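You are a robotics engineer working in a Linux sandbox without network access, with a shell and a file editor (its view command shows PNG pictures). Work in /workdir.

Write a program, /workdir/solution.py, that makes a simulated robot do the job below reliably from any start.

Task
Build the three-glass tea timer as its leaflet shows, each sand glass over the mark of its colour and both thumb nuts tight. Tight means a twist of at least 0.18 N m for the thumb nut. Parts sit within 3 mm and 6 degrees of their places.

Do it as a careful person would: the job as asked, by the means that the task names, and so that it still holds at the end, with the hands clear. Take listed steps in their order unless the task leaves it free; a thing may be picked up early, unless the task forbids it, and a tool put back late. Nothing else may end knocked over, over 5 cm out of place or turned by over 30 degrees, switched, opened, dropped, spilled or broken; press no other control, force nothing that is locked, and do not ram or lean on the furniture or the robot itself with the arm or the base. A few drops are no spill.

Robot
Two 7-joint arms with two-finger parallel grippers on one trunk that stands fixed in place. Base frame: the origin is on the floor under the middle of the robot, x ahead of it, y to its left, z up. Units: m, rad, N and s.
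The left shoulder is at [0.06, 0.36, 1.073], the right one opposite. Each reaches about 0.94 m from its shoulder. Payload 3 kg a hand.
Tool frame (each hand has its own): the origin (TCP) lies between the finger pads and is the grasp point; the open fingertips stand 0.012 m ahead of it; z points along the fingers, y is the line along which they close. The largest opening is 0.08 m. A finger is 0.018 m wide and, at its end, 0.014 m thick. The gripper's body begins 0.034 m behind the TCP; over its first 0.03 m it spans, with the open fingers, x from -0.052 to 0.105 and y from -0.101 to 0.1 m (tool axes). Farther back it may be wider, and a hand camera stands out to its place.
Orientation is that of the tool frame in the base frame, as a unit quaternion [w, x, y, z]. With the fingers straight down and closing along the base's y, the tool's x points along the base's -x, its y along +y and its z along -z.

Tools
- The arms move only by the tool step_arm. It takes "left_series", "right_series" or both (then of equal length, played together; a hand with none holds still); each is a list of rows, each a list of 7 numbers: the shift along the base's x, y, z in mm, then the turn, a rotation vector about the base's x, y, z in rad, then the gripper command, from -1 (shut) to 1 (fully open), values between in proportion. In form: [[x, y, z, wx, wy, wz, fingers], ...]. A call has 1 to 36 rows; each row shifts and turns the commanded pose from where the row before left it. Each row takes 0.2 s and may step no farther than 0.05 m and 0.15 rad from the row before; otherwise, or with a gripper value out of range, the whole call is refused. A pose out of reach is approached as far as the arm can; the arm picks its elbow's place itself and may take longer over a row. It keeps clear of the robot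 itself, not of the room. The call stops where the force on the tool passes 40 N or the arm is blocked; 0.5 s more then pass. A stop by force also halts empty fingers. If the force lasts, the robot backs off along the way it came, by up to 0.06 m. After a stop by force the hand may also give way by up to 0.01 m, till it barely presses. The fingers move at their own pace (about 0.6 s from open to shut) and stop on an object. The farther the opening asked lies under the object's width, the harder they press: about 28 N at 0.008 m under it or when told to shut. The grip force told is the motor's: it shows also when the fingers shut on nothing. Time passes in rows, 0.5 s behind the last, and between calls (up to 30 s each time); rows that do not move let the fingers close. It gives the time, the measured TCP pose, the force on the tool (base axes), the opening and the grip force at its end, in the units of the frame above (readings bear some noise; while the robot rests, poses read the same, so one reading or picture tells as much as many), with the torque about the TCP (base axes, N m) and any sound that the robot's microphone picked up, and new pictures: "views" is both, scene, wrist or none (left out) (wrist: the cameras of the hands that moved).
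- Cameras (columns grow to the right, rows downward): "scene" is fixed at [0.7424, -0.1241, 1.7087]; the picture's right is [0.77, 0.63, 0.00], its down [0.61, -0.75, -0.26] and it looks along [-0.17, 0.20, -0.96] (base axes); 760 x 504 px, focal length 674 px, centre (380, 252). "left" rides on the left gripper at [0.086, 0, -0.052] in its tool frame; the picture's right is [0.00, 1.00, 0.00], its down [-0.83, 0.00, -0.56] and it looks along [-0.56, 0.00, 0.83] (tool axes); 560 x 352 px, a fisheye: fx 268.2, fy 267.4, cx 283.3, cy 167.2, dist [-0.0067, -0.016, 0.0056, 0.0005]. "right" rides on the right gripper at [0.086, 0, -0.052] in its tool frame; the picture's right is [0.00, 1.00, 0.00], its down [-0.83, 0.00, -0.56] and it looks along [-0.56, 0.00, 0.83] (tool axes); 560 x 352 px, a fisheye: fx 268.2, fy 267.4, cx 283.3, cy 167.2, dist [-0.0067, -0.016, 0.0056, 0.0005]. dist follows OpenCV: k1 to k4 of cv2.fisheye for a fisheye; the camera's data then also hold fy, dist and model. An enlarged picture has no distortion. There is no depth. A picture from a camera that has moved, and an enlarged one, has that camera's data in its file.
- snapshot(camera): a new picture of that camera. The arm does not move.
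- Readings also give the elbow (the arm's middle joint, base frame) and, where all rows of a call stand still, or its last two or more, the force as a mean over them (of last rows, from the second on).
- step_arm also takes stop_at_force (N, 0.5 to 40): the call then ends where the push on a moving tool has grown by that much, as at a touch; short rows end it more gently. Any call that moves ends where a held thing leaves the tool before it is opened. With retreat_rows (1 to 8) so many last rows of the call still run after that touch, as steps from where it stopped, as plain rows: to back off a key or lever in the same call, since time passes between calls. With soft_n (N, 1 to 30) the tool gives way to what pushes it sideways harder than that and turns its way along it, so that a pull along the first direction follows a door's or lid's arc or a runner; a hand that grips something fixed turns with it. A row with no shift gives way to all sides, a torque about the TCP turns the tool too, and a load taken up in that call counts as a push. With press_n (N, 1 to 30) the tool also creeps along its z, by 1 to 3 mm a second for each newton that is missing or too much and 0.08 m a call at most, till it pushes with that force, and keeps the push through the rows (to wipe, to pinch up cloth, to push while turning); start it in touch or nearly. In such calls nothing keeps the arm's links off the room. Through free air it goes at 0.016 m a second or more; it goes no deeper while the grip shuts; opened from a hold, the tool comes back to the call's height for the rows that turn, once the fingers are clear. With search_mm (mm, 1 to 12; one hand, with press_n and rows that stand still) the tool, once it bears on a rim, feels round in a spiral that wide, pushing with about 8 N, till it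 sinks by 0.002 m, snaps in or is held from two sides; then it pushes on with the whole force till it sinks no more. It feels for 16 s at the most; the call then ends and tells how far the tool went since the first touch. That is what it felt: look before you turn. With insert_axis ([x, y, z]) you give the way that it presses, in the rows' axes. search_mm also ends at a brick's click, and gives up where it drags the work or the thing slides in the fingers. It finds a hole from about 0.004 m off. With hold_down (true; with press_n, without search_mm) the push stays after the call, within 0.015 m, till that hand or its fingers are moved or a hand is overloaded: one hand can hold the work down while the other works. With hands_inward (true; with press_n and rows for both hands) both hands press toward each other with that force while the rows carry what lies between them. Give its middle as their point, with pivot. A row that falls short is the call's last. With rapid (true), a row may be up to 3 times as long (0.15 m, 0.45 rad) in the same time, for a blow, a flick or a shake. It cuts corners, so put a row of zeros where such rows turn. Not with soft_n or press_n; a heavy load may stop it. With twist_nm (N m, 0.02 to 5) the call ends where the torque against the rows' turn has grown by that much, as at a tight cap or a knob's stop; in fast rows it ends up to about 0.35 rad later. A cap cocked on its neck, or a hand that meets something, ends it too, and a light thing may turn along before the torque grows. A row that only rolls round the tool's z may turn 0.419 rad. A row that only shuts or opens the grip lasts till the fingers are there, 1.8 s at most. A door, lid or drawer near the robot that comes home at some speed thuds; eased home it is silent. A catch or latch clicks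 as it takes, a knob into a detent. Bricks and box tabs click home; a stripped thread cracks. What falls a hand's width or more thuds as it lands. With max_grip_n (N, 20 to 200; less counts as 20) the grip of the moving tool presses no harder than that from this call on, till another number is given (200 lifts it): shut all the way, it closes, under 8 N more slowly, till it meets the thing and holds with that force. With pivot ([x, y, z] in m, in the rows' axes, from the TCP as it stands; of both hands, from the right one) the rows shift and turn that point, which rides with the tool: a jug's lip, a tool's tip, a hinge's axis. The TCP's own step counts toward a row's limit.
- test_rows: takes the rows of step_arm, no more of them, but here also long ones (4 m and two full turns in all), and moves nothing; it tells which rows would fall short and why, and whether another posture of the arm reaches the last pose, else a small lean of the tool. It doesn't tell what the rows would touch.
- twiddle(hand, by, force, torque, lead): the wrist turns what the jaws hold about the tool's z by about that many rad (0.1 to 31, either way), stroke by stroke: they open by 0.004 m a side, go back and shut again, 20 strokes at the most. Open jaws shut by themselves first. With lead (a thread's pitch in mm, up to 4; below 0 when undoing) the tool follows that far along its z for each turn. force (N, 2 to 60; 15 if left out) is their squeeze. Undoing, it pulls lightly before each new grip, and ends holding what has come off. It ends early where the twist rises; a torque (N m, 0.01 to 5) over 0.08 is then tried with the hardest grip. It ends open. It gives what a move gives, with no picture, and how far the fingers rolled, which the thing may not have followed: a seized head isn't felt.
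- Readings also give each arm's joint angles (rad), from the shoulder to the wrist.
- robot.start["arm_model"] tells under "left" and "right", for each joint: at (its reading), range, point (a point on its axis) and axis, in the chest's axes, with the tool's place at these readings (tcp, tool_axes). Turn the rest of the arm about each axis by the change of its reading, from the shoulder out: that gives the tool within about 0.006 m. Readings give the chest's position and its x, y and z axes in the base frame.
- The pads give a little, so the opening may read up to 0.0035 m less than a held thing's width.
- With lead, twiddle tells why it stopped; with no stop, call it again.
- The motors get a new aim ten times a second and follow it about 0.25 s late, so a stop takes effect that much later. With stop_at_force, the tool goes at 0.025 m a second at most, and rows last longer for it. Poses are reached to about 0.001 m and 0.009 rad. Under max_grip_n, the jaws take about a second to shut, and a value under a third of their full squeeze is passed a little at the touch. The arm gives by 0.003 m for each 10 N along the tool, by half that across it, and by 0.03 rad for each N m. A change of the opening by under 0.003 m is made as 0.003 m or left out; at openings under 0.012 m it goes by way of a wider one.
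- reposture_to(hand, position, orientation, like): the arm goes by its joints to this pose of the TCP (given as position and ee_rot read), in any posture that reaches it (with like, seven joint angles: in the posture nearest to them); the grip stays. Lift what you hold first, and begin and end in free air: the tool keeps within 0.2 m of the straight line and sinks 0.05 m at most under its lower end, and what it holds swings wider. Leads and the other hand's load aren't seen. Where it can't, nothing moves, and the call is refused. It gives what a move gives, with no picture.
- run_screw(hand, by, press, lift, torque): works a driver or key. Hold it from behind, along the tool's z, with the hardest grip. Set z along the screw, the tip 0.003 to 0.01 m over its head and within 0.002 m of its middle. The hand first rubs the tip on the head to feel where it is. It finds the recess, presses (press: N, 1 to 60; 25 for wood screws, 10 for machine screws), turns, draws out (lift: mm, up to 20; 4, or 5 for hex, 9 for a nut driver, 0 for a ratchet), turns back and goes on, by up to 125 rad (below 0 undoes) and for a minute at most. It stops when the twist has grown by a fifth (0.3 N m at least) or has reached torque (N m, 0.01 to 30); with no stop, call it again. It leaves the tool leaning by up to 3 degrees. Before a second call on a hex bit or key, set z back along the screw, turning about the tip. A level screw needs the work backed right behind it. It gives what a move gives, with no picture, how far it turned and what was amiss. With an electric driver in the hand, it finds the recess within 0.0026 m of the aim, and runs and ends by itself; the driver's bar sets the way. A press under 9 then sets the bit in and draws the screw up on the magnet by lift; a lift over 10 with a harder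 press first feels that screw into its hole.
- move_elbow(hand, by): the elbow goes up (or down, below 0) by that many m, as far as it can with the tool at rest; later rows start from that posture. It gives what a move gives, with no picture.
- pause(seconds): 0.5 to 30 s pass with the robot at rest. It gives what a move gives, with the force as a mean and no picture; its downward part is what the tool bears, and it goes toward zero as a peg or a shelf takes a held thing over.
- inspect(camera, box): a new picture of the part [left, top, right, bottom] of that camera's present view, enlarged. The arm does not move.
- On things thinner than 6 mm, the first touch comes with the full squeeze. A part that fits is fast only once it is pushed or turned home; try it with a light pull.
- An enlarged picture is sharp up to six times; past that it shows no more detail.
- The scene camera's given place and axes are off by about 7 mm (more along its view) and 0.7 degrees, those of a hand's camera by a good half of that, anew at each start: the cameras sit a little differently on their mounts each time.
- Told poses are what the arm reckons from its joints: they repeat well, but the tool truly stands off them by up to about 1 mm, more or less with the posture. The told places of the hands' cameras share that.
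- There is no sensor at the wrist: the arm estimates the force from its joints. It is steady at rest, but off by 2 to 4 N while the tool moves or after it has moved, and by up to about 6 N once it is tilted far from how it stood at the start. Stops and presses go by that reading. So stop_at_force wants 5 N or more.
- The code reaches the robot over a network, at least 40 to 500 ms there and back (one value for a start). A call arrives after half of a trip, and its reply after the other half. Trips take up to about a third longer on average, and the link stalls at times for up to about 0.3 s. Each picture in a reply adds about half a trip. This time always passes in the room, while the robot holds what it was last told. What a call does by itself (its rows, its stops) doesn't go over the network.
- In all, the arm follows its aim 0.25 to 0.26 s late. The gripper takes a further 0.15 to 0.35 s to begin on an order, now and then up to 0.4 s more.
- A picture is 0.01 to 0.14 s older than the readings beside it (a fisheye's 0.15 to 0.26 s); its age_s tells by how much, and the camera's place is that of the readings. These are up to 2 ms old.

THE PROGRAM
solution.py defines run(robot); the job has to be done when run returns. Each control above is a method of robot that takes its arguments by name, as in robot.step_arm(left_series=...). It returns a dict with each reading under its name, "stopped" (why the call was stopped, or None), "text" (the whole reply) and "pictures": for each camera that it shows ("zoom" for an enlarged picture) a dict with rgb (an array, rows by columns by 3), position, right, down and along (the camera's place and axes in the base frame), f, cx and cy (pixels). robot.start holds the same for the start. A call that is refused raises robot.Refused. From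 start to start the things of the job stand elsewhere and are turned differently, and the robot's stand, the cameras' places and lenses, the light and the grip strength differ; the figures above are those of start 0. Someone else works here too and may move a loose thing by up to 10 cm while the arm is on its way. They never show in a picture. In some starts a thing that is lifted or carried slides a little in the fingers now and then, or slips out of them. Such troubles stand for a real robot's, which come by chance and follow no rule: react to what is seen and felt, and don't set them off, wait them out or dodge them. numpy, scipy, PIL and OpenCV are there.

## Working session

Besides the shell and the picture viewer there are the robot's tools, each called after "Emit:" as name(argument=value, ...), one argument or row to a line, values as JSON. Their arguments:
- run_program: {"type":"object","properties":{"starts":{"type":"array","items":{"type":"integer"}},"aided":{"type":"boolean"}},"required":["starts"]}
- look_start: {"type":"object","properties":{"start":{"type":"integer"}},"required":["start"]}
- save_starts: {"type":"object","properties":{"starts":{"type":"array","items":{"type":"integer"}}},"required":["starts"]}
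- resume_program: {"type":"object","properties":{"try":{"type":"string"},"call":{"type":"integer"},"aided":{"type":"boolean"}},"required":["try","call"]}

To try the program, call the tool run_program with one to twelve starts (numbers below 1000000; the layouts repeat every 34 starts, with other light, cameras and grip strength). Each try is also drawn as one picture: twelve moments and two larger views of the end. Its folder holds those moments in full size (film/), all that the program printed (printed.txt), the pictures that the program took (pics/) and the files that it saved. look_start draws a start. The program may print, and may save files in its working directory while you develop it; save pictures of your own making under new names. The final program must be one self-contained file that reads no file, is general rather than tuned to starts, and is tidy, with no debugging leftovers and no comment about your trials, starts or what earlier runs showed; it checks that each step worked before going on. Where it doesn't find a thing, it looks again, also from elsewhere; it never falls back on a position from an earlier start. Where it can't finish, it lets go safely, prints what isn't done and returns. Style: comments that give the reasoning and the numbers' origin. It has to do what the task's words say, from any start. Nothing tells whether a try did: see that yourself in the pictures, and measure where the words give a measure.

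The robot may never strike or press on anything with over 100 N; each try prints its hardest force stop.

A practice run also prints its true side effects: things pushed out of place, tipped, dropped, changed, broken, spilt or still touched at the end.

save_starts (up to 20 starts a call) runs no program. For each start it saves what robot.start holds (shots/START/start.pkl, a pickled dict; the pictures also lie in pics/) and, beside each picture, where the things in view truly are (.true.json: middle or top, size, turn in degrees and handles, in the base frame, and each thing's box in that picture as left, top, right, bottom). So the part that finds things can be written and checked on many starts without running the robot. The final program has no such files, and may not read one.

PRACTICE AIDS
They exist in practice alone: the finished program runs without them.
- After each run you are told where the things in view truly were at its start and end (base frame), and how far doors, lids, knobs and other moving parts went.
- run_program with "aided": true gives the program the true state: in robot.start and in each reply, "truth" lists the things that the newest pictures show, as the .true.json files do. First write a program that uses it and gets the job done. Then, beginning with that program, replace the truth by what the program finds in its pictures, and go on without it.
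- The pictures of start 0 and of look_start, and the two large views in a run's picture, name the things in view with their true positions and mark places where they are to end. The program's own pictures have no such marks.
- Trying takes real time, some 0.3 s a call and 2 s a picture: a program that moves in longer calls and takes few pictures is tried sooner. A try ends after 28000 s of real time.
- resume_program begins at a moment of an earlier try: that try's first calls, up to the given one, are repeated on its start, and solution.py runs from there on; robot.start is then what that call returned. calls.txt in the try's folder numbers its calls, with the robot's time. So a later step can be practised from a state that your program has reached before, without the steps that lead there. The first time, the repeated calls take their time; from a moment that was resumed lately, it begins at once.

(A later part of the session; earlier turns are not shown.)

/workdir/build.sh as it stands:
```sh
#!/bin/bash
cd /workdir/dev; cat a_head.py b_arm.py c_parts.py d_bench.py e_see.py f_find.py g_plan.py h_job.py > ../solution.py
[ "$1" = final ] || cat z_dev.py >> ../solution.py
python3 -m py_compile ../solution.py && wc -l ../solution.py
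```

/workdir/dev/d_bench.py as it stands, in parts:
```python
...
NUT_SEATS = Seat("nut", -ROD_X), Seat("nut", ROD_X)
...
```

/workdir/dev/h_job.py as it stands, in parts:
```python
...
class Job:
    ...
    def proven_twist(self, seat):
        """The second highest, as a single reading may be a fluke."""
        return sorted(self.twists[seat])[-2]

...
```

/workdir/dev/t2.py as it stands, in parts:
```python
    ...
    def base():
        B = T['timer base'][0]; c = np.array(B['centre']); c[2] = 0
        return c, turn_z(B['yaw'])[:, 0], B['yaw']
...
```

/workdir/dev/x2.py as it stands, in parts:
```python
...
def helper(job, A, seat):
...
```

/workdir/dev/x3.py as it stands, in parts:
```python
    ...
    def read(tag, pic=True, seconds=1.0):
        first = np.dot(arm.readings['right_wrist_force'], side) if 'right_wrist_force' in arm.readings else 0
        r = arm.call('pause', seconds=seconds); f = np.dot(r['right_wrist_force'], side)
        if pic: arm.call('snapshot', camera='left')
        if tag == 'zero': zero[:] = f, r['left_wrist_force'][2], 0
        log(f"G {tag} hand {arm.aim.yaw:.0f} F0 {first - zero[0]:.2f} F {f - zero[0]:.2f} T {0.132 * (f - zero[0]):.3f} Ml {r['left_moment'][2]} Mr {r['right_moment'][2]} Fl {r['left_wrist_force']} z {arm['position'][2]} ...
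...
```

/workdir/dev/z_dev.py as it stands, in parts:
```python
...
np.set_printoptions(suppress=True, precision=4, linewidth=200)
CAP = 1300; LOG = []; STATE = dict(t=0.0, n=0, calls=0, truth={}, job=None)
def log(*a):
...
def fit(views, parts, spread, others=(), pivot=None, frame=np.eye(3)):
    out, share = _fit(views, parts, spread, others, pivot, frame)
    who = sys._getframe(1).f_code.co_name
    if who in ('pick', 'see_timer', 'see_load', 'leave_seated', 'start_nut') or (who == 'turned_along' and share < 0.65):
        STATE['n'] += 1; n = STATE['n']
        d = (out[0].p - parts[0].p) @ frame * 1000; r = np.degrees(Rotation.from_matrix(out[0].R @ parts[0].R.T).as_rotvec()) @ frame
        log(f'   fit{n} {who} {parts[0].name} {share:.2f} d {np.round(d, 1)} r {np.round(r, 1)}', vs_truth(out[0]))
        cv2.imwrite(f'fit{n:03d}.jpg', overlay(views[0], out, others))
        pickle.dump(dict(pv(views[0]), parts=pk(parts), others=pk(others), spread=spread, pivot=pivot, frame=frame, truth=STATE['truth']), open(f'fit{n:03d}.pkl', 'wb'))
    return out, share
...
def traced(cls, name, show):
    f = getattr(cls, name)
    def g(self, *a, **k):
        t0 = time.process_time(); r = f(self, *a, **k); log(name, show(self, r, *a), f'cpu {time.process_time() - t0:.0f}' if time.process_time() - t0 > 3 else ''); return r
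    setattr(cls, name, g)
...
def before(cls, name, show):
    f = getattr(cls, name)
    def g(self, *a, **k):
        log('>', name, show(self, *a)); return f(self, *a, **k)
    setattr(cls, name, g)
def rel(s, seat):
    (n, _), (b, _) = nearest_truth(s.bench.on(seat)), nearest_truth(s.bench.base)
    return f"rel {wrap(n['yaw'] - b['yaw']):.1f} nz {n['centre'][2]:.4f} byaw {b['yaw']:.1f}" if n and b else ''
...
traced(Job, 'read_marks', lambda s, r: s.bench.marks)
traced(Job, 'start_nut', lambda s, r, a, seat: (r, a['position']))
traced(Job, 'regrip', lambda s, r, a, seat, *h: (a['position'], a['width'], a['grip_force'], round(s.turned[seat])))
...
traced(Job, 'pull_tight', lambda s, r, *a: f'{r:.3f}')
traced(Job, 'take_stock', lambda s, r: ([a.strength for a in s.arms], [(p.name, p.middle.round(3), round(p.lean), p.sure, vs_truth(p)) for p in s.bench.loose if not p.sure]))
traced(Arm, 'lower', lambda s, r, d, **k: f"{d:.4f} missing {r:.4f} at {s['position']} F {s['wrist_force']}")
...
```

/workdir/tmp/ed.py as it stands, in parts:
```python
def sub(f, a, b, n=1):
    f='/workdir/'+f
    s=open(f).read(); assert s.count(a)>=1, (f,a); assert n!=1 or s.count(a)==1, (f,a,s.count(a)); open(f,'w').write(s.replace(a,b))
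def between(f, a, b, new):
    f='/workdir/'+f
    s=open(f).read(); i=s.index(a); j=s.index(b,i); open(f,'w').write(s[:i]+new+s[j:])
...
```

```bash
cd /workdir; cat dev/e_see.py
```

```text
# ---------------------------------------------------------------------------- pictures
def ramp(value, low, high):
    return np.clip((value - low) / (high - low), 0, 1)


class View:
    """A hand camera's picture. Projections take in the hand's present calibration."""

    def __init__(self, arm, picture):
        self.arm, self.picture = arm, picture
        self.rgb = picture["rgb"].astype(np.float32)
        self.told_eye = np.array(picture["position"], float)
        axes = np.array([picture["right"], picture["down"], picture["along"]], float)
        self.told_axes = Rotation.from_matrix(axes).as_matrix()
        # The tool's pose follows from the camera's, which is told with more digits.
        self.tool_R = self.told_axes.T @ CAMERA_AXES
        self.tool_p = self.told_eye - self.tool_R @ CAMERA_AT
        self.opening = arm["width"]
        self.maps = {}

    @property
    def eye(self):
        return self.told_eye + self.arm.camera_error[:3] @ self.told_axes

    @property
    def axes(self):
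        return Rotation.from_rotvec(self.arm.camera_error[3:]).as_matrix().T @ self.told_axes

    def pixels(self, points):
        return lens_pixels(self.picture, (points - self.eye) @ self.axes.T)

    def shows(self, pixels, border=2):
        rows, columns = self.rgb.shape[:2]
        u, v = pixels[..., 0], pixels[..., 1]
        return (u > border) & (u < columns - 1 - border) & (v > border) & (v < rows - 1 - border)

    def fingers(self):
        """Both fingers as things that hide others."""
        half = self.opening / 2
        return [Part("finger", self.tool_p + self.tool_R @ [-FINGER_WIDTH / 2, y, FINGERTIP - 0.05], self.tool_R)
                for y in (half, -half - FINGER_DEPTH)]

    def pads(self):
        return Part("pads", self.tool_p, self.tool_R)

    def at(self, points, stuff):
        """The likeness at the points, and which are in sight: inside the lens's circle (58
        degrees) and ahead of the hand, which fills the picture beyond the fingertips."""
        rays = (points - self.eye) @ self.axes.T
        pixels = lens_pixels(self.picture, rays)
        seen = self.shows(pixels) & (rays[..., 2] > 0.53 * np.linalg.norm(rays, axis=-1)) & (rays[..., 1] < 0.26 * rays[..., 2])
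        return sample(self.likeness(stuff), pixels), seen

    def likeness(self, stuff):
        """How much each pixel looks like the stuff, 0 to 1. Colours are taken as log ratios
        to the table's, which takes out the light and the camera's colour cast."""
        if stuff not in self.maps:
            log = np.log((cv2.GaussianBlur(self.rgb, (0, 0), 0.8) + 6) / (self.arm.table_colour + 6))
            self.maps[stuff] = LIKENESS[stuff](
                bright=log[..., :2].mean(axis=2), blue=log[..., 2] - log[..., :2].mean(axis=2),
                green=log[..., 1] - log[..., 0]).astype(np.float32)
        return self.maps[stuff]


def look(arm, points=None, margin=0.012):
    """A new picture from the resting hand: all of it, or enlarged about the points."""
    arm.call("pause", seconds=0.5)      # the arm lags its aim by 0.25 s, and the picture by as much again
    if points is None:
        view = View(arm, arm.call("snapshot", camera=arm.name)["pictures"][arm.name])
    else:
        rays = ((points - arm.position) @ arm.orientation - CAMERA_AT) @ CAMERA_AXES.T - arm.camera_error[:3]
        pixels = lens_pixels(arm.lens, rays)
        border = (arm.lens["f"] * margin / np.linalg.norm(rays, axis=1))[:, None]
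        size = np.array(arm.lens["rgb"].shape[1::-1])
        low, high = np.clip([(pixels - border).min(axis=0), (pixels + border).max(axis=0)], 0, size)
        half = np.maximum((high - low) / 2, 47)      # the picture is sharp up to six times
        middle = np.clip((low + high) / 2, half, size - half)
        box = [int(v) for v in (*(middle - half), *(middle + half))]
        view = View(arm, arm.call("inspect", camera=arm.name, box=box)["pictures"]["zoom"])
    arm.reading_error += view.tool_p - arm.position
    return view


LIKENESS = {
    "table": lambda bright, blue, green: ramp(-np.hypot(blue, 2 * green), -0.3, -0.15) * ramp(bright, -0.9, -0.5),
    "walnut": lambda bright, blue, green: (ramp(0.4 * blue - green - 0.15 * bright, 0.04, 0.3)
                                           * ramp(-np.abs(blue + 0.05), -0.42, -0.25) * ramp(green, -0.5, -0.35)),
    "paper": lambda bright, blue, green: ramp(bright, -0.45, -0.15) * ramp(blue, 0.14, 0.26),
    "brass": lambda bright, blue, green: ramp(-blue, 0.08, 0.55) * ramp(-np.abs(green), -0.5, -0.3),
    "yellow": lambda bright, blue, green: ramp(-blue, 0.15, 0.8) * ramp(-np.abs(green + 0.05), -0.3, -0.15),
    "red": lambda bright, blue, green: ramp(-green, 0.27, 0.65),
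    "green": lambda bright, blue, green: ramp(green, 0.25, 0.6),
    "steel": lambda bright, blue, green: ramp(blue, 0.05, 0.5),
    "black": lambda bright, blue, green: ramp(-bright, -0.2, 1.0) * ramp(blue, 0.03, 0.18),
    "grey": lambda bright, blue, green: ramp(bright, -0.9, -0.2) * ramp(blue, 0.03, 0.18),
    "hole": lambda bright, blue, green: ramp(-bright, 0.0, 2.5),
}


def lens_pixels(lens, rays):
    """Pixels of rays given in camera axes, for a pinhole or an OpenCV fisheye."""
    across = np.maximum(np.hypot(rays[..., 0], rays[..., 1]), 1e-9)
    if lens.get("model") == "fisheye":
        angle = np.arctan2(across, rays[..., 2])
        radius = angle * np.polyval([*lens["dist"][::-1], 1.0], np.minimum(angle, 1.3) ** 2)
    else:
        radius = across / np.maximum(rays[..., 2], 1e-6)
    focal = np.array([lens["f"], lens.get("fy", lens["f"])])
    # The told centre counts from the picture's corner, array indices from a pixel's middle.
    return rays[..., :2] * (radius / across)[..., None] * focal + [lens["cx"] - 0.5, lens["cy"] - 0.5]


def sample(image, pixels):
    flat = np.clip(pixels, -5, 5000).reshape(-1, 2).astype(np.float32)
    padded = np.resize(flat, (-(-len(flat) // 1024), 1024, 2))      # remap takes only so long a side
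    values = cv2.remap(image, padded, None, cv2.INTER_LINEAR, borderMode=cv2.BORDER_REPLICATE)
    return values.reshape(-1, *image.shape[2:])[:len(flat)].reshape(pixels.shape[:-1] + image.shape[2:])


# ---------------------------------------------------------------------------- edge fitting
@dataclass
class Outline:
    """Points along the edges that one solid should show in one view."""
    view: View
    solid: Solid
    points: np.ndarray
    normals: np.ndarray     # outward, in the picture


OUTLINE_STEP = 4.0      # pixels between outline points


def outlines(view, part, others=()):
    eye, axes, found = view.eye, view.axes, []
    for solid in part.solids:
        corners = part.p + solid.corners @ part.R.T
        rays = (corners - eye) @ axes.T
        # A hole shows only from the side that it opens to, and its rim is tested just off the face.
        opens = (solid.stuff == "hole") * np.sign(solid.middle[2] - part.solids[0].middle[2]) * part.R[:, 2]
        if solid.stuff == "mirror" or rays[:, 2].min() < 0.005 or (opens.any() and opens @ unit(eye - corners[0]) < 0.25):
            continue
        flat = rays[:, :2] / rays[:, 2:]
        order = cv2.convexHull(flat.astype(np.float32), returnPoints=False)[:, 0]
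        order = np.r_[order, order[0]]
        run = np.r_[0, np.cumsum(np.linalg.norm(np.diff(flat[order], axis=0), axis=1))]
        at = np.arange(0, run[-1], OUTLINE_STEP / view.picture["f"])
        side = np.searchsorted(run, at, side="right") - 1
        a, b = corners[order[side]], corners[order[side + 1]]
        points = a + (b - a) * ((at - run[side]) / (run[side + 1] - run[side]))[:, None]
        pixels = view.pixels(points)
        along = unit(view.pixels(points + 1e-4 * unit(b - a)) - pixels)
        keep = view.shows(pixels, 5) & ~part.hides(eye, points + 0.002 * opens, but=solid)
        for other in [*others, *view.fingers()] if part.kind != "pads" else ():
            keep &= ~other.hides(eye, points)
        if keep.any():
            found.append(Outline(view, solid, points[keep], along[keep, ::-1] * [1, -1]))
    return found


def pixel_gradient(view, points, normals):
    """How far an edge moves along its normal, in pixels, for a shift of its point."""
    pixels = view.pixels(points)
    return np.stack([((view.pixels(points + 1e-4 * axis) - pixels) * normals).sum(axis=1) / 1e-4
                     for axis in np.eye(3)], axis=1)


def find_edges(outline, reach):
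    """For each outline point: how far out along the normal the picture's edge lies, in
    pixels, and how sure that is (0 to 1)."""
    view, normals = outline.view, outline.normals
    offsets = np.arange(-int(reach) - 3, int(reach) + 4)
    line = view.pixels(outline.points)[:, None] + offsets[:, None] * normals[:, None]
    band = line[None] + np.array([-1.5, 0, 1.5])[:, None, None, None] * (normals[:, None, ::-1] * [1, -1])
    colour = sample(view.rgb, band).mean(axis=0)
    like = sample(view.likeness(outline.solid.stuff), band).mean(axis=0)
    step = np.linalg.norm(colour[:, 2:] - colour[:, :-2], axis=2) / (colour.mean(axis=(1, 2)) + 20)[:, None]
    # An edge of the part has its stuff on the inner side only.
    fall = like[:, :-6] - like[:, 6:]
    peaks = (step[:, 2:-2] >= step[:, 1:-3]) & (step[:, 2:-2] > step[:, 3:-1])
    merit = peaks * ramp(fall, 0.02, 0.3) * ramp(step[:, 2:-2], 0.02, 0.3)
    best = np.argmax(merit * np.exp(-0.5 * (offsets[3:-3] / (0.8 * reach)) ** 2), axis=1)
    rows = np.arange(len(best))
    before, at, after = (step[rows, best + 1 + k] for k in range(3))
    between = np.clip(0.5 * (before - after) / np.minimum(before - 2 * at + after, -1e-6), -0.5, 0.5)
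    return offsets[3:-3][best] + between, merit[rows, best]


@dataclass
class Edges:
    """Found edges as linear equations: direction . shift of the point = offset."""
    points: np.ndarray
    directions: np.ndarray
    offsets: np.ndarray
    weights: np.ndarray
    lengths: np.ndarray     # how much outline each point stands for
    sharp: np.ndarray       # whether a clear edge lies right on it

    @classmethod
    def of(cls, outline, reach):
        gradient = pixel_gradient(outline.view, outline.points, outline.normals)
        scale = np.linalg.norm(gradient, axis=1)
        offsets, merit = find_edges(outline, max(reach * np.median(scale), 2.0))
        lengths = OUTLINE_STEP / scale
        # An edge is good to 0.2 mm or 0.4 px, and errors hang together over some 5 mm.
        weights = merit * np.minimum(lengths / 0.005, 1) / (0.0002 ** 2 + (0.4 / scale) ** 2)
        sharp = (merit > 0.08) & (np.abs(offsets) < np.hypot(0.0007 * scale, 0.8))
        return cls(outline.points, gradient / scale[:, None], offsets / scale, weights, lengths, sharp)

    def rates(self, pivot, frame):
        """How the offsets answer to shifts along and turns about the frame's axes."""
        return np.c_[self.directions @ frame, np.cross(self.points - pivot, self.directions) @ frame]


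def robust_step(rates, edges, so_far, spread, reach):
    """Least squares step with a prior about the start; edges that don't agree lose their say."""
    rates = np.vstack(rates) * spread
    offsets, weights = (np.concatenate([getattr(e, name) for e in edges]) for name in ("offsets", "weights"))
    step = np.zeros(len(spread))
    for scale in reach * np.array([1.0, 0.5, 0.3, 0.3]):
        w = weights / (1 + ((offsets - rates @ step) / scale) ** 2) ** 2
        step = np.linalg.solve(rates.T @ (rates * w[:, None]) + np.eye(len(spread)),
                               rates.T @ (w * offsets) - so_far / np.maximum(spread, 1e-9))
    return step * spread


def moved(parts, change, pivot, frame):
    """The parts after a shift and a turn about the pivot, both given in the frame's axes."""
    turn = Rotation.from_rotvec(frame @ change[3:]).as_matrix()
    return [replace(part, p=pivot + turn @ (part.p - pivot) + frame @ change[:3], R=turn @ part.R) for part in parts]


def all_outlines(views, parts, others):
    return [outline for view in views for part in parts
            for outline in outlines(view, part, [*others, *(q for q in parts if q is not part)])]


def search(views, parts, spread, others, pivot, frame):
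    """Of many changes drawn from the spread, the one that has the most of each stuff just inside
    its outline and the least just outside. Each round draws closer about the best so far."""
    best, draws = np.zeros(6), np.random.default_rng(0).standard_normal((5, 400, 6))
    draws[:, 0] = 0
    for narrowing, draw in zip((1.0, 0.8, 0.45, 0.25, 0.12), draws):
        changes = draw * spread * narrowing
        turns = Rotation.from_rotvec(changes[:, 3:] @ frame.T).as_matrix()
        centre, tolerance = pivot + frame @ best[:3], max(0.6 * narrowing * spread[:3].max(), 0.0007)
        score, count = np.zeros(len(changes)), 1
        for outline in all_outlines(views, moved(parts, best, pivot, frame), others):
            points, normals, view = outline.points[::3], outline.normals[::3], outline.view
            pixels = view.pixels(centre + (points - centre) @ turns.transpose(0, 2, 1) + (changes[:, :3] @ frame.T)[:, None])
            gap = max(min(tolerance, outline.solid.size / 4) * view.picture["f"] / np.linalg.norm(points[0] - view.eye), 1.5)
            like = view.likeness(outline.solid.stuff)
            across = normals * gap * np.resize([1.0, 0.3, 0.6], (len(points), 1))       # mixed, so the score has a peak
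            score += np.maximum(sample(like, pixels - across) - sample(like, pixels + across), 0).sum(axis=1)
            count += len(points)
        unlikely = (((best + changes) / np.maximum(spread, 1e-9)) ** 2).sum(axis=1)
        best = best + changes[np.argmax(score / count - 0.004 * unlikely)]
    return best


def sharpness(edges):
    """The share of the expected outline that the pictures bear out."""
    return sum(e.lengths @ e.sharp for e in edges) / (sum(e.lengths.sum() for e in edges) + 0.004)


def fit(views, parts, spread, others=(), pivot=None, frame=np.eye(3)):
    """Move the parts as one body till their outlines lie on the pictures' edges. The spread
    (mm, then degrees, in the frame's axes) says how far off they may be. Gives the moved
    parts and the share of their outline that was found."""
    spread = np.r_[np.multiply(spread[:3], 0.001), np.radians(spread[3:])]
    pivot = parts[0].middle if pivot is None else pivot
    change, edges = search(views, parts, spread, others, pivot, frame), []
    for reach in (0.003, 0.0015, 0.001, 0.001):
        edges = [Edges.of(outline, reach) for outline in all_outlines(views, moved(parts, change, pivot, frame), others)]
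        if edges:
            rates = [e.rates(pivot + frame @ change[:3], frame) for e in edges]
            change = change + robust_step(rates, edges, change, spread, reach)
    return moved(parts, change, pivot, frame), sharpness(edges)


def evidence(views, part, others):
    """The length of outline that the pictures bear out, less the length that they don't. Unlike
    the share, it favours the guess that explains more."""
    edges = [Edges.of(outline, 0.001) for outline in all_outlines(views, [part], others)]
    return sum(e.lengths @ (2 * e.sharp - 1) for e in edges)


def calibrate(arm, views, base):
    """Find how the camera truly sits on the hand, from pictures of the shut pads and of the base
    from several sides. Gives the base and the share of the outlines that was found."""
    arm.camera_error = np.zeros(6)
    first = views[0]
    [pads], _ = fit([first], [first.pads()], (5, 5, 5, 0, 0, 0))
    arm.camera_error[:3] = first.told_axes @ (first.tool_p - pads.p)
    [base], _ = fit(views, [base], (8, 8, 8, 0, 0, 4))
    # The base's place and yaw, then the mount: told to be off by about 4 mm and 0.4 degrees.
    spread = np.r_[0.01, 0.01, 0.01, 0, 0, 0.1, [0.005] * 3, [0.008] * 3]
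    edges = []
    for reach in (0.004, 0.003, 0.002, 0.001, 0.001):
        edges, rates = [], []
        for view in views:
            for part, moves in ((base, 1), (view.pads(), 0)):
                for outline in outlines(view, part):
                    edges.append(Edges.of(outline, reach))
                    rates.append(np.c_[moves * edges[-1].rates(base.p, np.eye(3)),
                                       -edges[-1].rates(view.eye, view.told_axes.T)])
        step = robust_step(rates, edges, np.r_[np.zeros(6), arm.camera_error], spread, reach)
        [base] = moved([base], step[:6], base.p, np.eye(3))
        arm.camera_error = arm.camera_error + step[6:]
    return base, sharpness(edges)
```

```bash
cd /workdir; cat dev/f_find.py; cat dev/off.py; cat tmp/ed.py
```

```text
# ---------------------------------------------------------------------------- the survey
# Shares of a part's outline that whole pictures bear out: 0.4 and more for the part, 0.3 at most for anything else.
FOUND, SURELY_FOUND = 0.32, 0.45
PERHAPS = 0.2               # enough to go and look closely
SEEN = 0.45                 # in a close picture: 0.6 and more where the part is there
CLUTTER_HEIGHT = 0.125      # other things count as being as tall as the syrup bottles
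# How a part may come to rest after a fall: the height of its lowest point over the table, and its
# lean. The holders and the base are 12 to 18 mm high, which one height and a free fit cover.
FALLS = {"pillar": [(0, 90), (0.014, 90), (0, 65), (0.014, 0)],
         "glass": [(0, 90), (0.014, 90), (0, 65), (0, 115), (0.014, 0)],
         "bar": [(0, 8), (0.014, 0), (0, 45), (BAR_TOP, 0)],
         "nut": [(0, 90), (0.014, 0), (BAR_TOP, 0)]}
FREE = (3, 3, 5, 8, 8, 5)   # how far such a guess may be off


def grid_at(z, grid=GRID):
    return np.dstack([grid, np.full(grid.shape[:2], z)])


def blur(image, cells):
    return cv2.GaussianBlur(image.astype(np.float32), (0, 0), cells)


def table_colour(views):
    """The table is the large warm, bright area under the hands."""
    colours = np.vstack([view.rgb[::3, ::3].reshape(-1, 3) for view in views])
    red, green, blue = (colours + 6).T
    warm = (green > 1.15 * blue) & (red > 1.1 * green) & (green > np.median(green))
    return np.median(colours[warm], axis=0)


def table_height(views):
    """The level at which the table's rim and what lies on it fall together in all views."""
    levels, agreement = np.arange(0.55, 0.95, 0.008), []
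    for z in levels:
        points, details = grid_at(z, GRID[::2, ::2]), []
        for view in views:
            wood, seen = view.at(points, "table")
            details.append((blur(wood, 1) - blur(wood, 3)) * seen)
        agreement.append((np.sum(details, axis=0) ** 2 - np.sum(np.square(details), axis=0)).sum())
    return levels[np.argmax(agreement)]


def disc(radius):
    return cv2.getStructuringElement(cv2.MORPH_ELLIPSE, (2 * int(radius / CELL) + 1,) * 2)


def cells_around(radius):
    steps = CELL * np.arange(-int(radius / CELL) - 1, int(radius / CELL) + 2)
    return np.stack(np.meshgrid(steps, steps, indexing="ij"), axis=-1)


def mean_over(image, mask):
    return cv2.filter2D(image, -1, (mask / mask.sum()).astype(np.float32))


def placed(parts, x, y, yaw):
    """Parts that are given about the origin, turned and moved to a place on the table."""
    return moved(parts, np.r_[x, y, 0, 0, 0, np.radians(yaw)], np.zeros(3), np.eye(3))


def likelier(*finds):
    """Of pairs of parts and their share, the one with the greatest share."""
    return max(finds, key=lambda find: find[1])


class Survey:
    """Finds things in whole pictures from several places. Level slices through the room are
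    filled with what the pictures show there; only at a thing's true height do they agree."""

    def __init__(self, views, table):
        self.views, self.table, self.slices = views, table, {}
        wood = cv2.morphologyEx((self.slice("table", table) > 0.4).astype(np.uint8), cv2.MORPH_OPEN, disc(0.009))
        _, labels, stats, _ = cv2.connectedComponentsWithStats(wood)
        bare = np.pad(labels == 1 + np.argmax(stats[1:, cv2.CC_STAT_AREA]), 30).astype(np.uint8)
        # Gaps of up to 16 cm in the bare wood are things on the table, not its rim.
        self.on_table = cv2.morphologyEx(bare, cv2.MORPH_CLOSE, disc(0.08))[30:-30, 30:-30]

    def slice(self, stuff, z):
        key = stuff, round(z, 3)
        if key not in self.slices:
            like, seen = np.array([view.at(grid_at(z), stuff) for view in self.views]).transpose(1, 0, 2, 3)
            # The mean of roots counts a picture that dissents for more than one that agrees.
            self.slices[key] = np.float32((np.sqrt(like) * seen).sum(axis=0) / np.maximum(seen.sum(axis=0), 1.5)) ** 2
        return self.slices[key]

    def match(self, parts):
        """For each grid cell: how well the parts' slices are filled there, and not round them."""
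        around = cells_around(max(np.abs(part.corners()[:, :2]).max() for part in parts) + 0.012)
        if parts[0].kind == "leaflet":      # only its foot is at one height: paper behind it, wood before it
            along, back, _ = np.moveaxis(grid_at(0, around) @ parts[0].R, -1, 0)
            strip = (np.abs(along) < LEAFLET[0] / 2) & (np.abs(back) < 0.025)
            return (mean_over(self.slice("paper", self.table), strip & (back > 0))
                    * mean_over(self.slice("table", self.table), strip & (back < 0)))
        scores = []
        for part in [part for part in parts if part.kind in ("base", "bar")] or parts:      # of the timer, its wood tells most
            for solid in part.solids:
                if solid.stuff in ("walnut", "brass", *COLOURS) and solid.size > 0.012:
                    heights = part.p[2] + solid.corners @ part.R[2]
                    for z in np.arange(heights.max() - 0.004, heights.min(), -0.03):
                        outside = solid.outside((grid_at(z, around) - part.p) @ part.R)
                        layer = self.slice(solid.stuff, z)
                        scores.append(mean_over(layer, outside < 0.001) - mean_over(layer, np.abs(outside - 0.007) < 0.004))
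        return np.mean(scores, axis=0)

    def find(self, model, yaws, known, judges=None, spread=(3, 3, 0, 0, 0, 3), decoys=()):
        """The place where the model (parts about the origin, at their true heights) fits best,
        apart from the known parts, and the share of its outline that is borne out there."""
        scores = np.array([self.match(placed(model, 0, 0, yaw)) for yaw in yaws])
        best, found = np.where(cv2.dilate(self.on_table, disc(0.04)), scores.max(axis=0), -1), [(None, 0.0)]
        for other in known:
            if other.kind == model[0].kind == "leaflet":
                best[np.linalg.norm(GRID - other.p[:2], axis=2) < 0.25] = -1
        for _ in range(12):
            cell = np.unravel_index(np.argmax(best), best.shape)
            best[np.linalg.norm(GRID - GRID[cell], axis=2) < 0.022] = -1
            parts = placed(model, *GRID[cell], yaws[np.argmax(scores[:, cell[0], cell[1]])])
            if len(found) <= 5 and not any(parts[0].runs_into(other) for other in known):
                parts, share = fit(judges or self.views, parts, spread, known)
                doubts = sum(decoy.name == parts[0].name and flat_distance(decoy.middle, parts[0].middle) < 0.025 for decoy in decoys)
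                found.append((parts, share * 0.6 ** doubts))
        return likelier(*found)

    def find_base(self, bench, **options):
        """The base with what is on it, or None. Its two ends look alike: it is taken to have turned least."""
        model = [part.seen_from(bench.base.p - up(self.table), bench.base.R) for part in bench.timer]
        timer, share = fit(self.views, bench.timer, (3, 3, 0, 0, 0, 3))
        if share < SURELY_FOUND:
            timer, share = likelier((timer, share), self.find(model, bench.base.yaw + np.arange(-90, 90, 6), (), **options))
        return timer[0] if share > FOUND else None

    def share_in(self, bench, seat):
        others = [part for part in bench.timer if np.linalg.norm(part.p - bench.on(seat).p) > 0.001]
        return fit(self.views, [bench.on(seat)], (1.5, 1.5, 1, 1, 1, 1), others)[1]

    def check_seats(self, bench):
        """The bench without the parts that have left their seats. None can leave from under the bar or a nut."""
        for seat in bench.filled[::-1]:
            on_top = seat.kind == bench.filled[-1].kind
            if on_top and seat.kind in ("glass", "bar") and self.share_in(bench, seat) < FOUND:
                bench = bench.emptied(seat)
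        return bench

    def find_standing(self, seat, known, decoys):
        """The likeliest part for the seat that stands on its holder or on the table, and its share."""
        best = None, 0.0
        for lift in sorted({HOLDER_LIFT[seat.kind], 0.0}, reverse=True):
            if best[1] < SURELY_FOUND:
                model = [Part(seat.kind, up(self.table + lift), colour=seat.colour)]
                best = likelier(best, self.find(model, np.arange(0, 180, 6) if seat.kind == "bar" else (0,), known, decoys=decoys))
        return best

    def find_anyhow(self, seat, known, bench):
        """The same, but it may also have fallen, even into its seat."""
        best = self.find_standing(seat, known, bench.decoys)
        if seat.kind != "nut":
            best = likelier(best, ([bench.on(seat)], self.share_in(bench, seat)))
        for floor, lean in FALLS[seat.kind]:
            if best[1] < SURELY_FOUND:
                part = Part(seat.kind, np.zeros(3), colour=seat.colour).resting(self.table + floor, lean)
                yaws = np.arange(0, 360, 12) if lean or seat.kind == "bar" else (0,)
                parts, share = self.find([part], yaws, known, spread=FREE, decoys=bench.decoys)
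                # A free fit flatters, so the rarer ways to rest have to be plainly better.
                best = likelier(best, (parts, share if (floor, lean) == (0, 90) else 0.75 * share))
        return best

    def find_loose(self, bench, seats, known):
        """Parts for the seats, the plainest kinds first, and all that stand before any that have fallen.
        A part is sure only where it stood before: from afar, a nut looks the same either way up."""
        loose, missing = [], []
        for seat in sorted(seats, key=lambda seat: ("bar", "glass", "pillar", "nut").index(seat.kind)):
            parts, share = self.find_standing(seat, [*known, *loose], bench.decoys)
            stayed = share > FOUND and (not bench.loose and not bench.filled or any(
                old.name == seat.name and old.sure and old.lean < 1 and np.linalg.norm(old.p - parts[0].p) < 0.006 for old in bench.loose))
            if stayed or share > SURELY_FOUND:
                loose.append(replace(parts[0], sure=stayed))
            else:
                missing.append(seat)
        for seat in missing:
            parts, share = self.find_anyhow(seat, [*known, *loose], bench)
            if share > PERHAPS:
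                loose.append(replace(parts[0], sure=False))
        return loose

    def clutter(self, known):
        """Points over the cells where something else stands: far more pictures show it than bare wood."""
        standing = self.on_table > 0
        for height in (0.008, 0.025):
            points, votes = grid_at(self.table + height), 0
            for view in self.views:
                verdict = np.where(view.likeness("table") > 0.4, -1.5, 1).astype(np.float32)
                for part in known:
                    for solid in part.solids:
                        hull = cv2.convexHull(view.pixels(part.p + solid.surface @ part.R.T).round().astype(np.int32))
                        cv2.polylines(cv2.fillConvexPoly(verdict, hull, 0), [hull], True, 0, 5)
                votes = votes + sample(verdict, view.pixels(points)) * view.at(points, "table")[1]
            standing &= votes > 1.2
        standing = cv2.morphologyEx(standing.astype(np.uint8), cv2.MORPH_OPEN, disc(0.006))[::4, ::4] > 0
        return np.vstack([grid_at(self.table + height, GRID[::4, ::4])[standing] for height in np.linspace(0.02, CLUTTER_HEIGHT, 5)])

    def inventory(self, bench, held):
        """The bench with everything found anew but the base, and the part that is held, if any."""
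        bench, leaflets = self.check_seats(bench), []
        while len(leaflets) < 2:
            parts, share = self.find([Part("leaflet", up(self.table))], np.arange(0, 360, 5), [*bench.timer, *leaflets], spread=(15, 15, 0, 0, 0, 3))
            if share < 0.28:        # wood and paper meet only along its foot, so less of it shows than of a part
                break
            leaflets += parts
        seats = bench.empty_seats()
        if held:
            seats.remove(next(seat for seat in seats if seat.name == held.name))
        loose = self.find_loose(bench, seats, [*bench.timer, *leaflets])
        holders = {part.kind: part for part in (*bench.fixtures, *holders_under(loose, self.table)) if part.kind != "leaflet"}
        bench = replace(bench, on_table=self.on_table, loose=tuple(loose), fixtures=(*leaflets, *holders.values()))
        return replace(bench, clutter=self.clutter(bench.things))


def holders_under(parts, table):
    """The holders hardly show against the table, but a full set of parts tells where theirs is."""
    for kind, count in (("pillar", 2), ("glass", 3), ("bar", 1)):
        group = [part for part in parts if part.kind == kind and abs(part.p[2] - table - HOLDER_LIFT[kind]) < 1e-6]
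        if len(group) == count:
            middle = np.mean([part.p for part in group], axis=0)
            outermost = max(group, key=lambda part: flat_distance(part.p, middle))
            holder = Part(f"{kind} holder", np.r_[middle[:2], table], turn_z(outermost.yaw if count == 1 else heading(outermost.p - middle)))
            if holder.solids[0].outside(np.array([part.seen_from(holder.p, holder.R).p * [1, 2, 0] for part in group])).max() < 1e-6:
                yield holder


def how_it_rests(views, part, bench):
    """The part as close pictures show it, or None. The survey may have it 15 mm off and any way
    round, so a first round finds its place and a second which way it lies."""
    others = [*bench.timer, *bench.loose]
    for shift, least in ((9, PERHAPS), (3, SEEN)):
        floor = max(part.bottom, bench.table)
        guesses = [part, part.settled(bench.table), part.resting(floor, 0, part.yaw)]
        if part.kind != "bar":
            guesses += [part.turned_over(), part.resting(floor, 180), *(part.resting(floor, 90, yaw) for yaw in range(0, 360, 45))]
        fits = [fit(views, [guess], (shift, shift, shift, 10, 10, 12), others) for guess in guesses]
        found = [parts[0] for parts, share in fits if share > least and parts[0].bottom > bench.table - 0.003]
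        if not found:
            return None
        part = max(found, key=lambda part: evidence(views, part, others))
    if abs(wrap(part.lean, 90)) < 5:        # square to the table, for all that the pictures can tell
        part = part.settled(bench.table if part.bottom < bench.table + 0.002 else part.bottom)
    return replace(part, sure=True)


def marks_seen(view, base, side):
    """The colours of the marks on that long side of the base, in the order of the pockets, or nothing.
    That side may lie in shadow, so the three are only compared with each other."""
    patch = np.array([(x, side * BASE_SIZE[1] / 2, BASE_SIZE[2] / 2 + z) for x in np.linspace(-0.011, 0.011, 23) for z in (-0.002, 0, 0.002)])
    points = base.p + (patch + np.outer((-1, 0, 1), [POCKET_X, 0, 0])[:, None]) @ base.R.T
    red, green, blue = np.log(np.median(sample(view.rgb, view.pixels(points)), axis=1) + 1).T
    greenness, blueness = green - red, blue - (red + green) / 2
    order = np.argsort(-greenness)      # green, yellow, red
    if np.diff(greenness[order]).max() > -0.12 or np.argmin(blueness) != order[1]:
        return ()
    return tuple(COLOURS[k] for k in np.argsort(order))
"""offline helpers"""
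import pickle, glob, json, sys, os, numpy as np, cv2
sys.path.insert(0,'/workdir')
from mont import mont
np.set_printoptions(suppress=True,precision=4,linewidth=220)
MODS=[m for m in ['a_head','b_arm','c_parts','d_bench','e_see','f_find','g_plan','h_job'] if os.path.exists(f'/workdir/dev/{m}.py')]
for _m in MODS: exec(compile(open(f'/workdir/dev/{_m}.py').read(),_m,'exec'))
class FakeArm:
    def __init__(s,name): s.name=name; s.camera_error=np.zeros(6); s.table_colour=None; s.w=0.08
    def __getitem__(s,k): return s.w
def draw(view,parts,scale=1,others=(),gamma=0.7,col=(0,255,0)):
    im=(np.clip(view.rgb[:,:,::-1]/255,0,1)**gamma*255).astype(np.uint8).copy()
    im=cv2.resize(im,None,fx=scale,fy=scale,interpolation=cv2.INTER_CUBIC)
    for p in parts:
        for o in outlines(view,p,[q for q in list(parts)+list(others) if q is not p]):
            for u in view.pixels(o.points): cv2.circle(im,tuple(np.round(((u+.5)*scale-.5)*16).astype(int)),12,col,-1,cv2.LINE_AA,4)
    return im
def table_colour(pics):
    px=np.vstack([p['rgb'][::3,::3].reshape(-1,3) for p in pics]).astype(float)+6
    l=np.log(px); a=l[:,0]-l[:,1]; b=l[:,1]-l[:,2]
    ok=(b>0.15)&(a>0.1)&(px.sum(1)>np.median(px.sum(1)))
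    return np.median(px[ok],axis=0)-6
def load11(s):
    d=pickle.load(open(f'/workdir/runs/011_start{s}/data.pkl','rb'))
    arms={h:FakeArm(h) for h in ('left','right')}; V={}
    for h,a in arms.items(): a.table_colour=table_colour([v['pic'] for v in d['views'] if v['hand']==h and v['tag']=='survey'])
    for v in d['views']:
        a=arms[v['hand']]; a.w=v['st'][v['hand']+'_width']; V.setdefault((v['tag'],v['hand']),[]).append(View(a,v['pic']))
    return d['truth'],arms,V
def calib_truth(arm,views,base,lock=(0.01,0.01,0,0,0,0.1)):
    spread=np.r_[lock,[0.005]*3,[0.008]*3]
    for reach in (0.01,0.008,0.006,0.004,0.003,0.002,0.001,0.001,0.001):
        edges,rates=[],[]
        for view in views:
            for o in outlines(view,base):
                edges.append(Edges.of(o,reach)); rates.append(np.c_[edges[-1].rates(base.p,np.eye(3)),-edges[-1].rates(view.eye,view.told_axes.T)])
        step=robust_step(rates,edges,np.r_[np.zeros(6),arm.camera_error],spread,reach)
        [base]=moved([base],step[:6],base.p,np.eye(3)); arm.camera_error=arm.camera_error+step[6:]
    return base,sharpness(edges)
def plane_pic(view,origin,ex,ey,rx,ry,step,gamma=0.7):
    X,Y=np.meshgrid(np.arange(rx[0],rx[1]+1e-9,step),np.arange(ry[0],ry[1]+1e-9,step))
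    P=origin+X[...,None]*ex+Y[...,None]*ey
    return sample(view.rgb,view.pixels(P)),X,Y
S15=[34,37,41,46,52,56,57,62,66,67]
def truth_parts(T):
    K={'timer base':('base',''),'timer pillar':('pillar',''),'timer top bar':('bar',''),'thumb nut':('nut',''),'red sand glass':('glass','red'),'green sand glass':('glass','green'),'yellow sand glass':('glass','yellow')}
    out=[]
    for t in T:
        if t['name'] in K:
            k,c=K[t['name']]; p=Part(k,np.array([*t['centre'][:2],0.73+HOLDER_LIFT.get(k,0)]),turn_z(t['yaw']),c)
            if not any(q.name==p.name and flat_distance(q.p,p.p)<0.01 for q in out): out.append(p)
    return out
def load15(s,cal=True):
    d=pickle.load(open(f'/workdir/runs/015_start{s}/data.pkl','rb'))
    arms={h:FakeArm(h) for h in ('left','right')}; V={}
    for h,a in arms.items(): a.table_colour=table_colour([v['pic'] for v in d['views'] if v['hand']==h and v['tag']=='survey'])
    for v in d['views']:
        a=arms[v['hand']]; a.w=v['st'][v['hand']+'_width']; V.setdefault((v['tag'],v['hand']),[]).append(View(a,v['pic']))
    f=f'/workdir/tmp/cal{s}.pkl'
    if cal and os.path.exists(f):
        for h,e in pickle.load(open(f,'rb')).items(): arms[h].camera_error=e
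    return d['truth'],truth_parts(d['truth']),arms,V
def mkview(d):
    a=FakeArm(d['hand']); a.camera_error=d['err']; a.table_colour=d['col']; a.w=d['w']
    pic=dict(d['pic'])
    if pic['rgb'].ndim<3: pic['rgb']=cv2.imdecode(pic['rgb'],1)
    return View(a,pic)
def loadfit(f):
    d=pickle.load(open(f,'rb')); return mkview(d),d
def loadsurvey(f):
    d=pickle.load(open(f,'rb')); P=lambda L:[Part(*q) for q in L]
    return [mkview(v) for v in d['views']],d,P(d['timer']),P(d['fixtures']),P(d['loose'])
def loadbench(f):
    V,d,T,F,L=loadsurvey(f)
    return V,Bench(d['table'],d['on_table'],T[0],d['marks'],tuple(Seat(*s) for s in d['filled']),tuple(L),tuple(F),d['clutter'])
def sub(f, a, b, n=1):
    f='/workdir/'+f
    s=open(f).read(); assert s.count(a)>=1, (f,a); assert n!=1 or s.count(a)==1, (f,a,s.count(a)); open(f,'w').write(s.replace(a,b))
def between(f, a, b, new):
    f='/workdir/'+f
    s=open(f).read(); i=s.index(a); j=s.index(b,i); open(f,'w').write(s[:i]+new+s[j:])
A,B,C,D,E,F,G,H,Z=[f'dev/{m}.py' for m in ['a_head','b_arm','c_parts','d_bench','e_see','f_find','g_plan','h_job','z_dev']]
```

```bash
cd /workdir; mkdir -p old/dev_ctx5; cp dev/?_*.py old/dev_ctx5/; cat > tmp/e1.py <<'EOF'
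exec(open('/workdir/tmp/ed.py').read())
sub(Z,"CAP = 1300","CAP = 1700")
sub(Z,"if who in ('pick', 'see_timer', 'see_load', 'leave_seated', 'start_nut') or (who == 'turned_along' and share < 0.65):","if who in ('pick', 'see_timer', 'see_load', 'see_seated', 'start_nut'):")
between(Z,"traced(Job, 'start_nut'","traced(Job, 'take_stock'",'''traced(Job, 'start_nut', lambda s, r, m: (r, m.arm['position'], m.stroke, rel(s, m.seat)))
traced(Job, 'regrip', lambda s, r, p, seat, h: (round(h, 4), p.arm['position'], p.arm['width'], p.arm['grip_force'], s.idle_force, rel(s, seat)))
traced(Job, 'turn_nut', lambda s, r, p, seat, angle, turn: f"{angle:.0f} T {r:.3f} z {p.arm['position'][2]} hand {p.arm.aim.yaw:.0f} {rel(s, seat)} Fh {p.helper['wrist_force']} F {p.arm['wrist_force']} g {p.arm['grip_force']} w {p.arm['width']}")
traced(Job, 'press', lambda s, r, a, f: f"{f} z {a['position'][2]} F {a['wrist_force']}")
traced(Job, 'nut_height', lambda s, r, a, seat: f"{r:.4f} {rel(s, seat)}")
traced(Job, 'slide_timer', lambda s, r, a, poses, goal: f"{a.name} goal {goal.p} {goal.yaw:.0f} got {s.bench.base.p} {s.bench.base.yaw:.0f}")
def fs(p): return 'none' if p.arm is None else f"{p.arm.name} cost {p.cost:.1f} first {p.first.p} {p.first.yaw:.0f} stroke {p.stroke} stop {p.stop.p} {p.stop.yaw:.0f} {p.stop.tilt:.0f}" + (f" slide {p.slide[0].name} {p.slide[2].p} {p.slide[2].yaw:.0f}" if p.slide else '')
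before(Job, 'run_down', lambda s, p, seat, h: (fs(p), seat.x, round(h, 4)))
traced(Job, 'tighten', lambda s, r, seats: [round(s.proven_twist(q), 3) for q in NUT_SEATS])
''')
EOF
python3 tmp/e1.py; ./build.sh; cat last.sh; sed -n '/^def rel/,/^before/p' dev/z_dev.py
```

```text
2282 ../solution.py
#!/bin/bash
# print the latest run folder
ls -d /workdir/runs/* | tail -${1:-1}
def rel(s, seat):
    (n, _), (b, _) = nearest_truth(s.bench.on(seat)), nearest_truth(s.bench.base)
    return f"rel {wrap(n['yaw'] - b['yaw']):.1f} nz {n['centre'][2]:.4f} byaw {b['yaw']:.1f}" if n and b else ''
before(Job, 'pick', lambda s, m: fm(m)); before(Job, 'fit_in', lambda s, m: ''); before(Job, 'put_down', lambda s, m: fm(m)); before(Job, 'tighten', lambda s, m: m)
```

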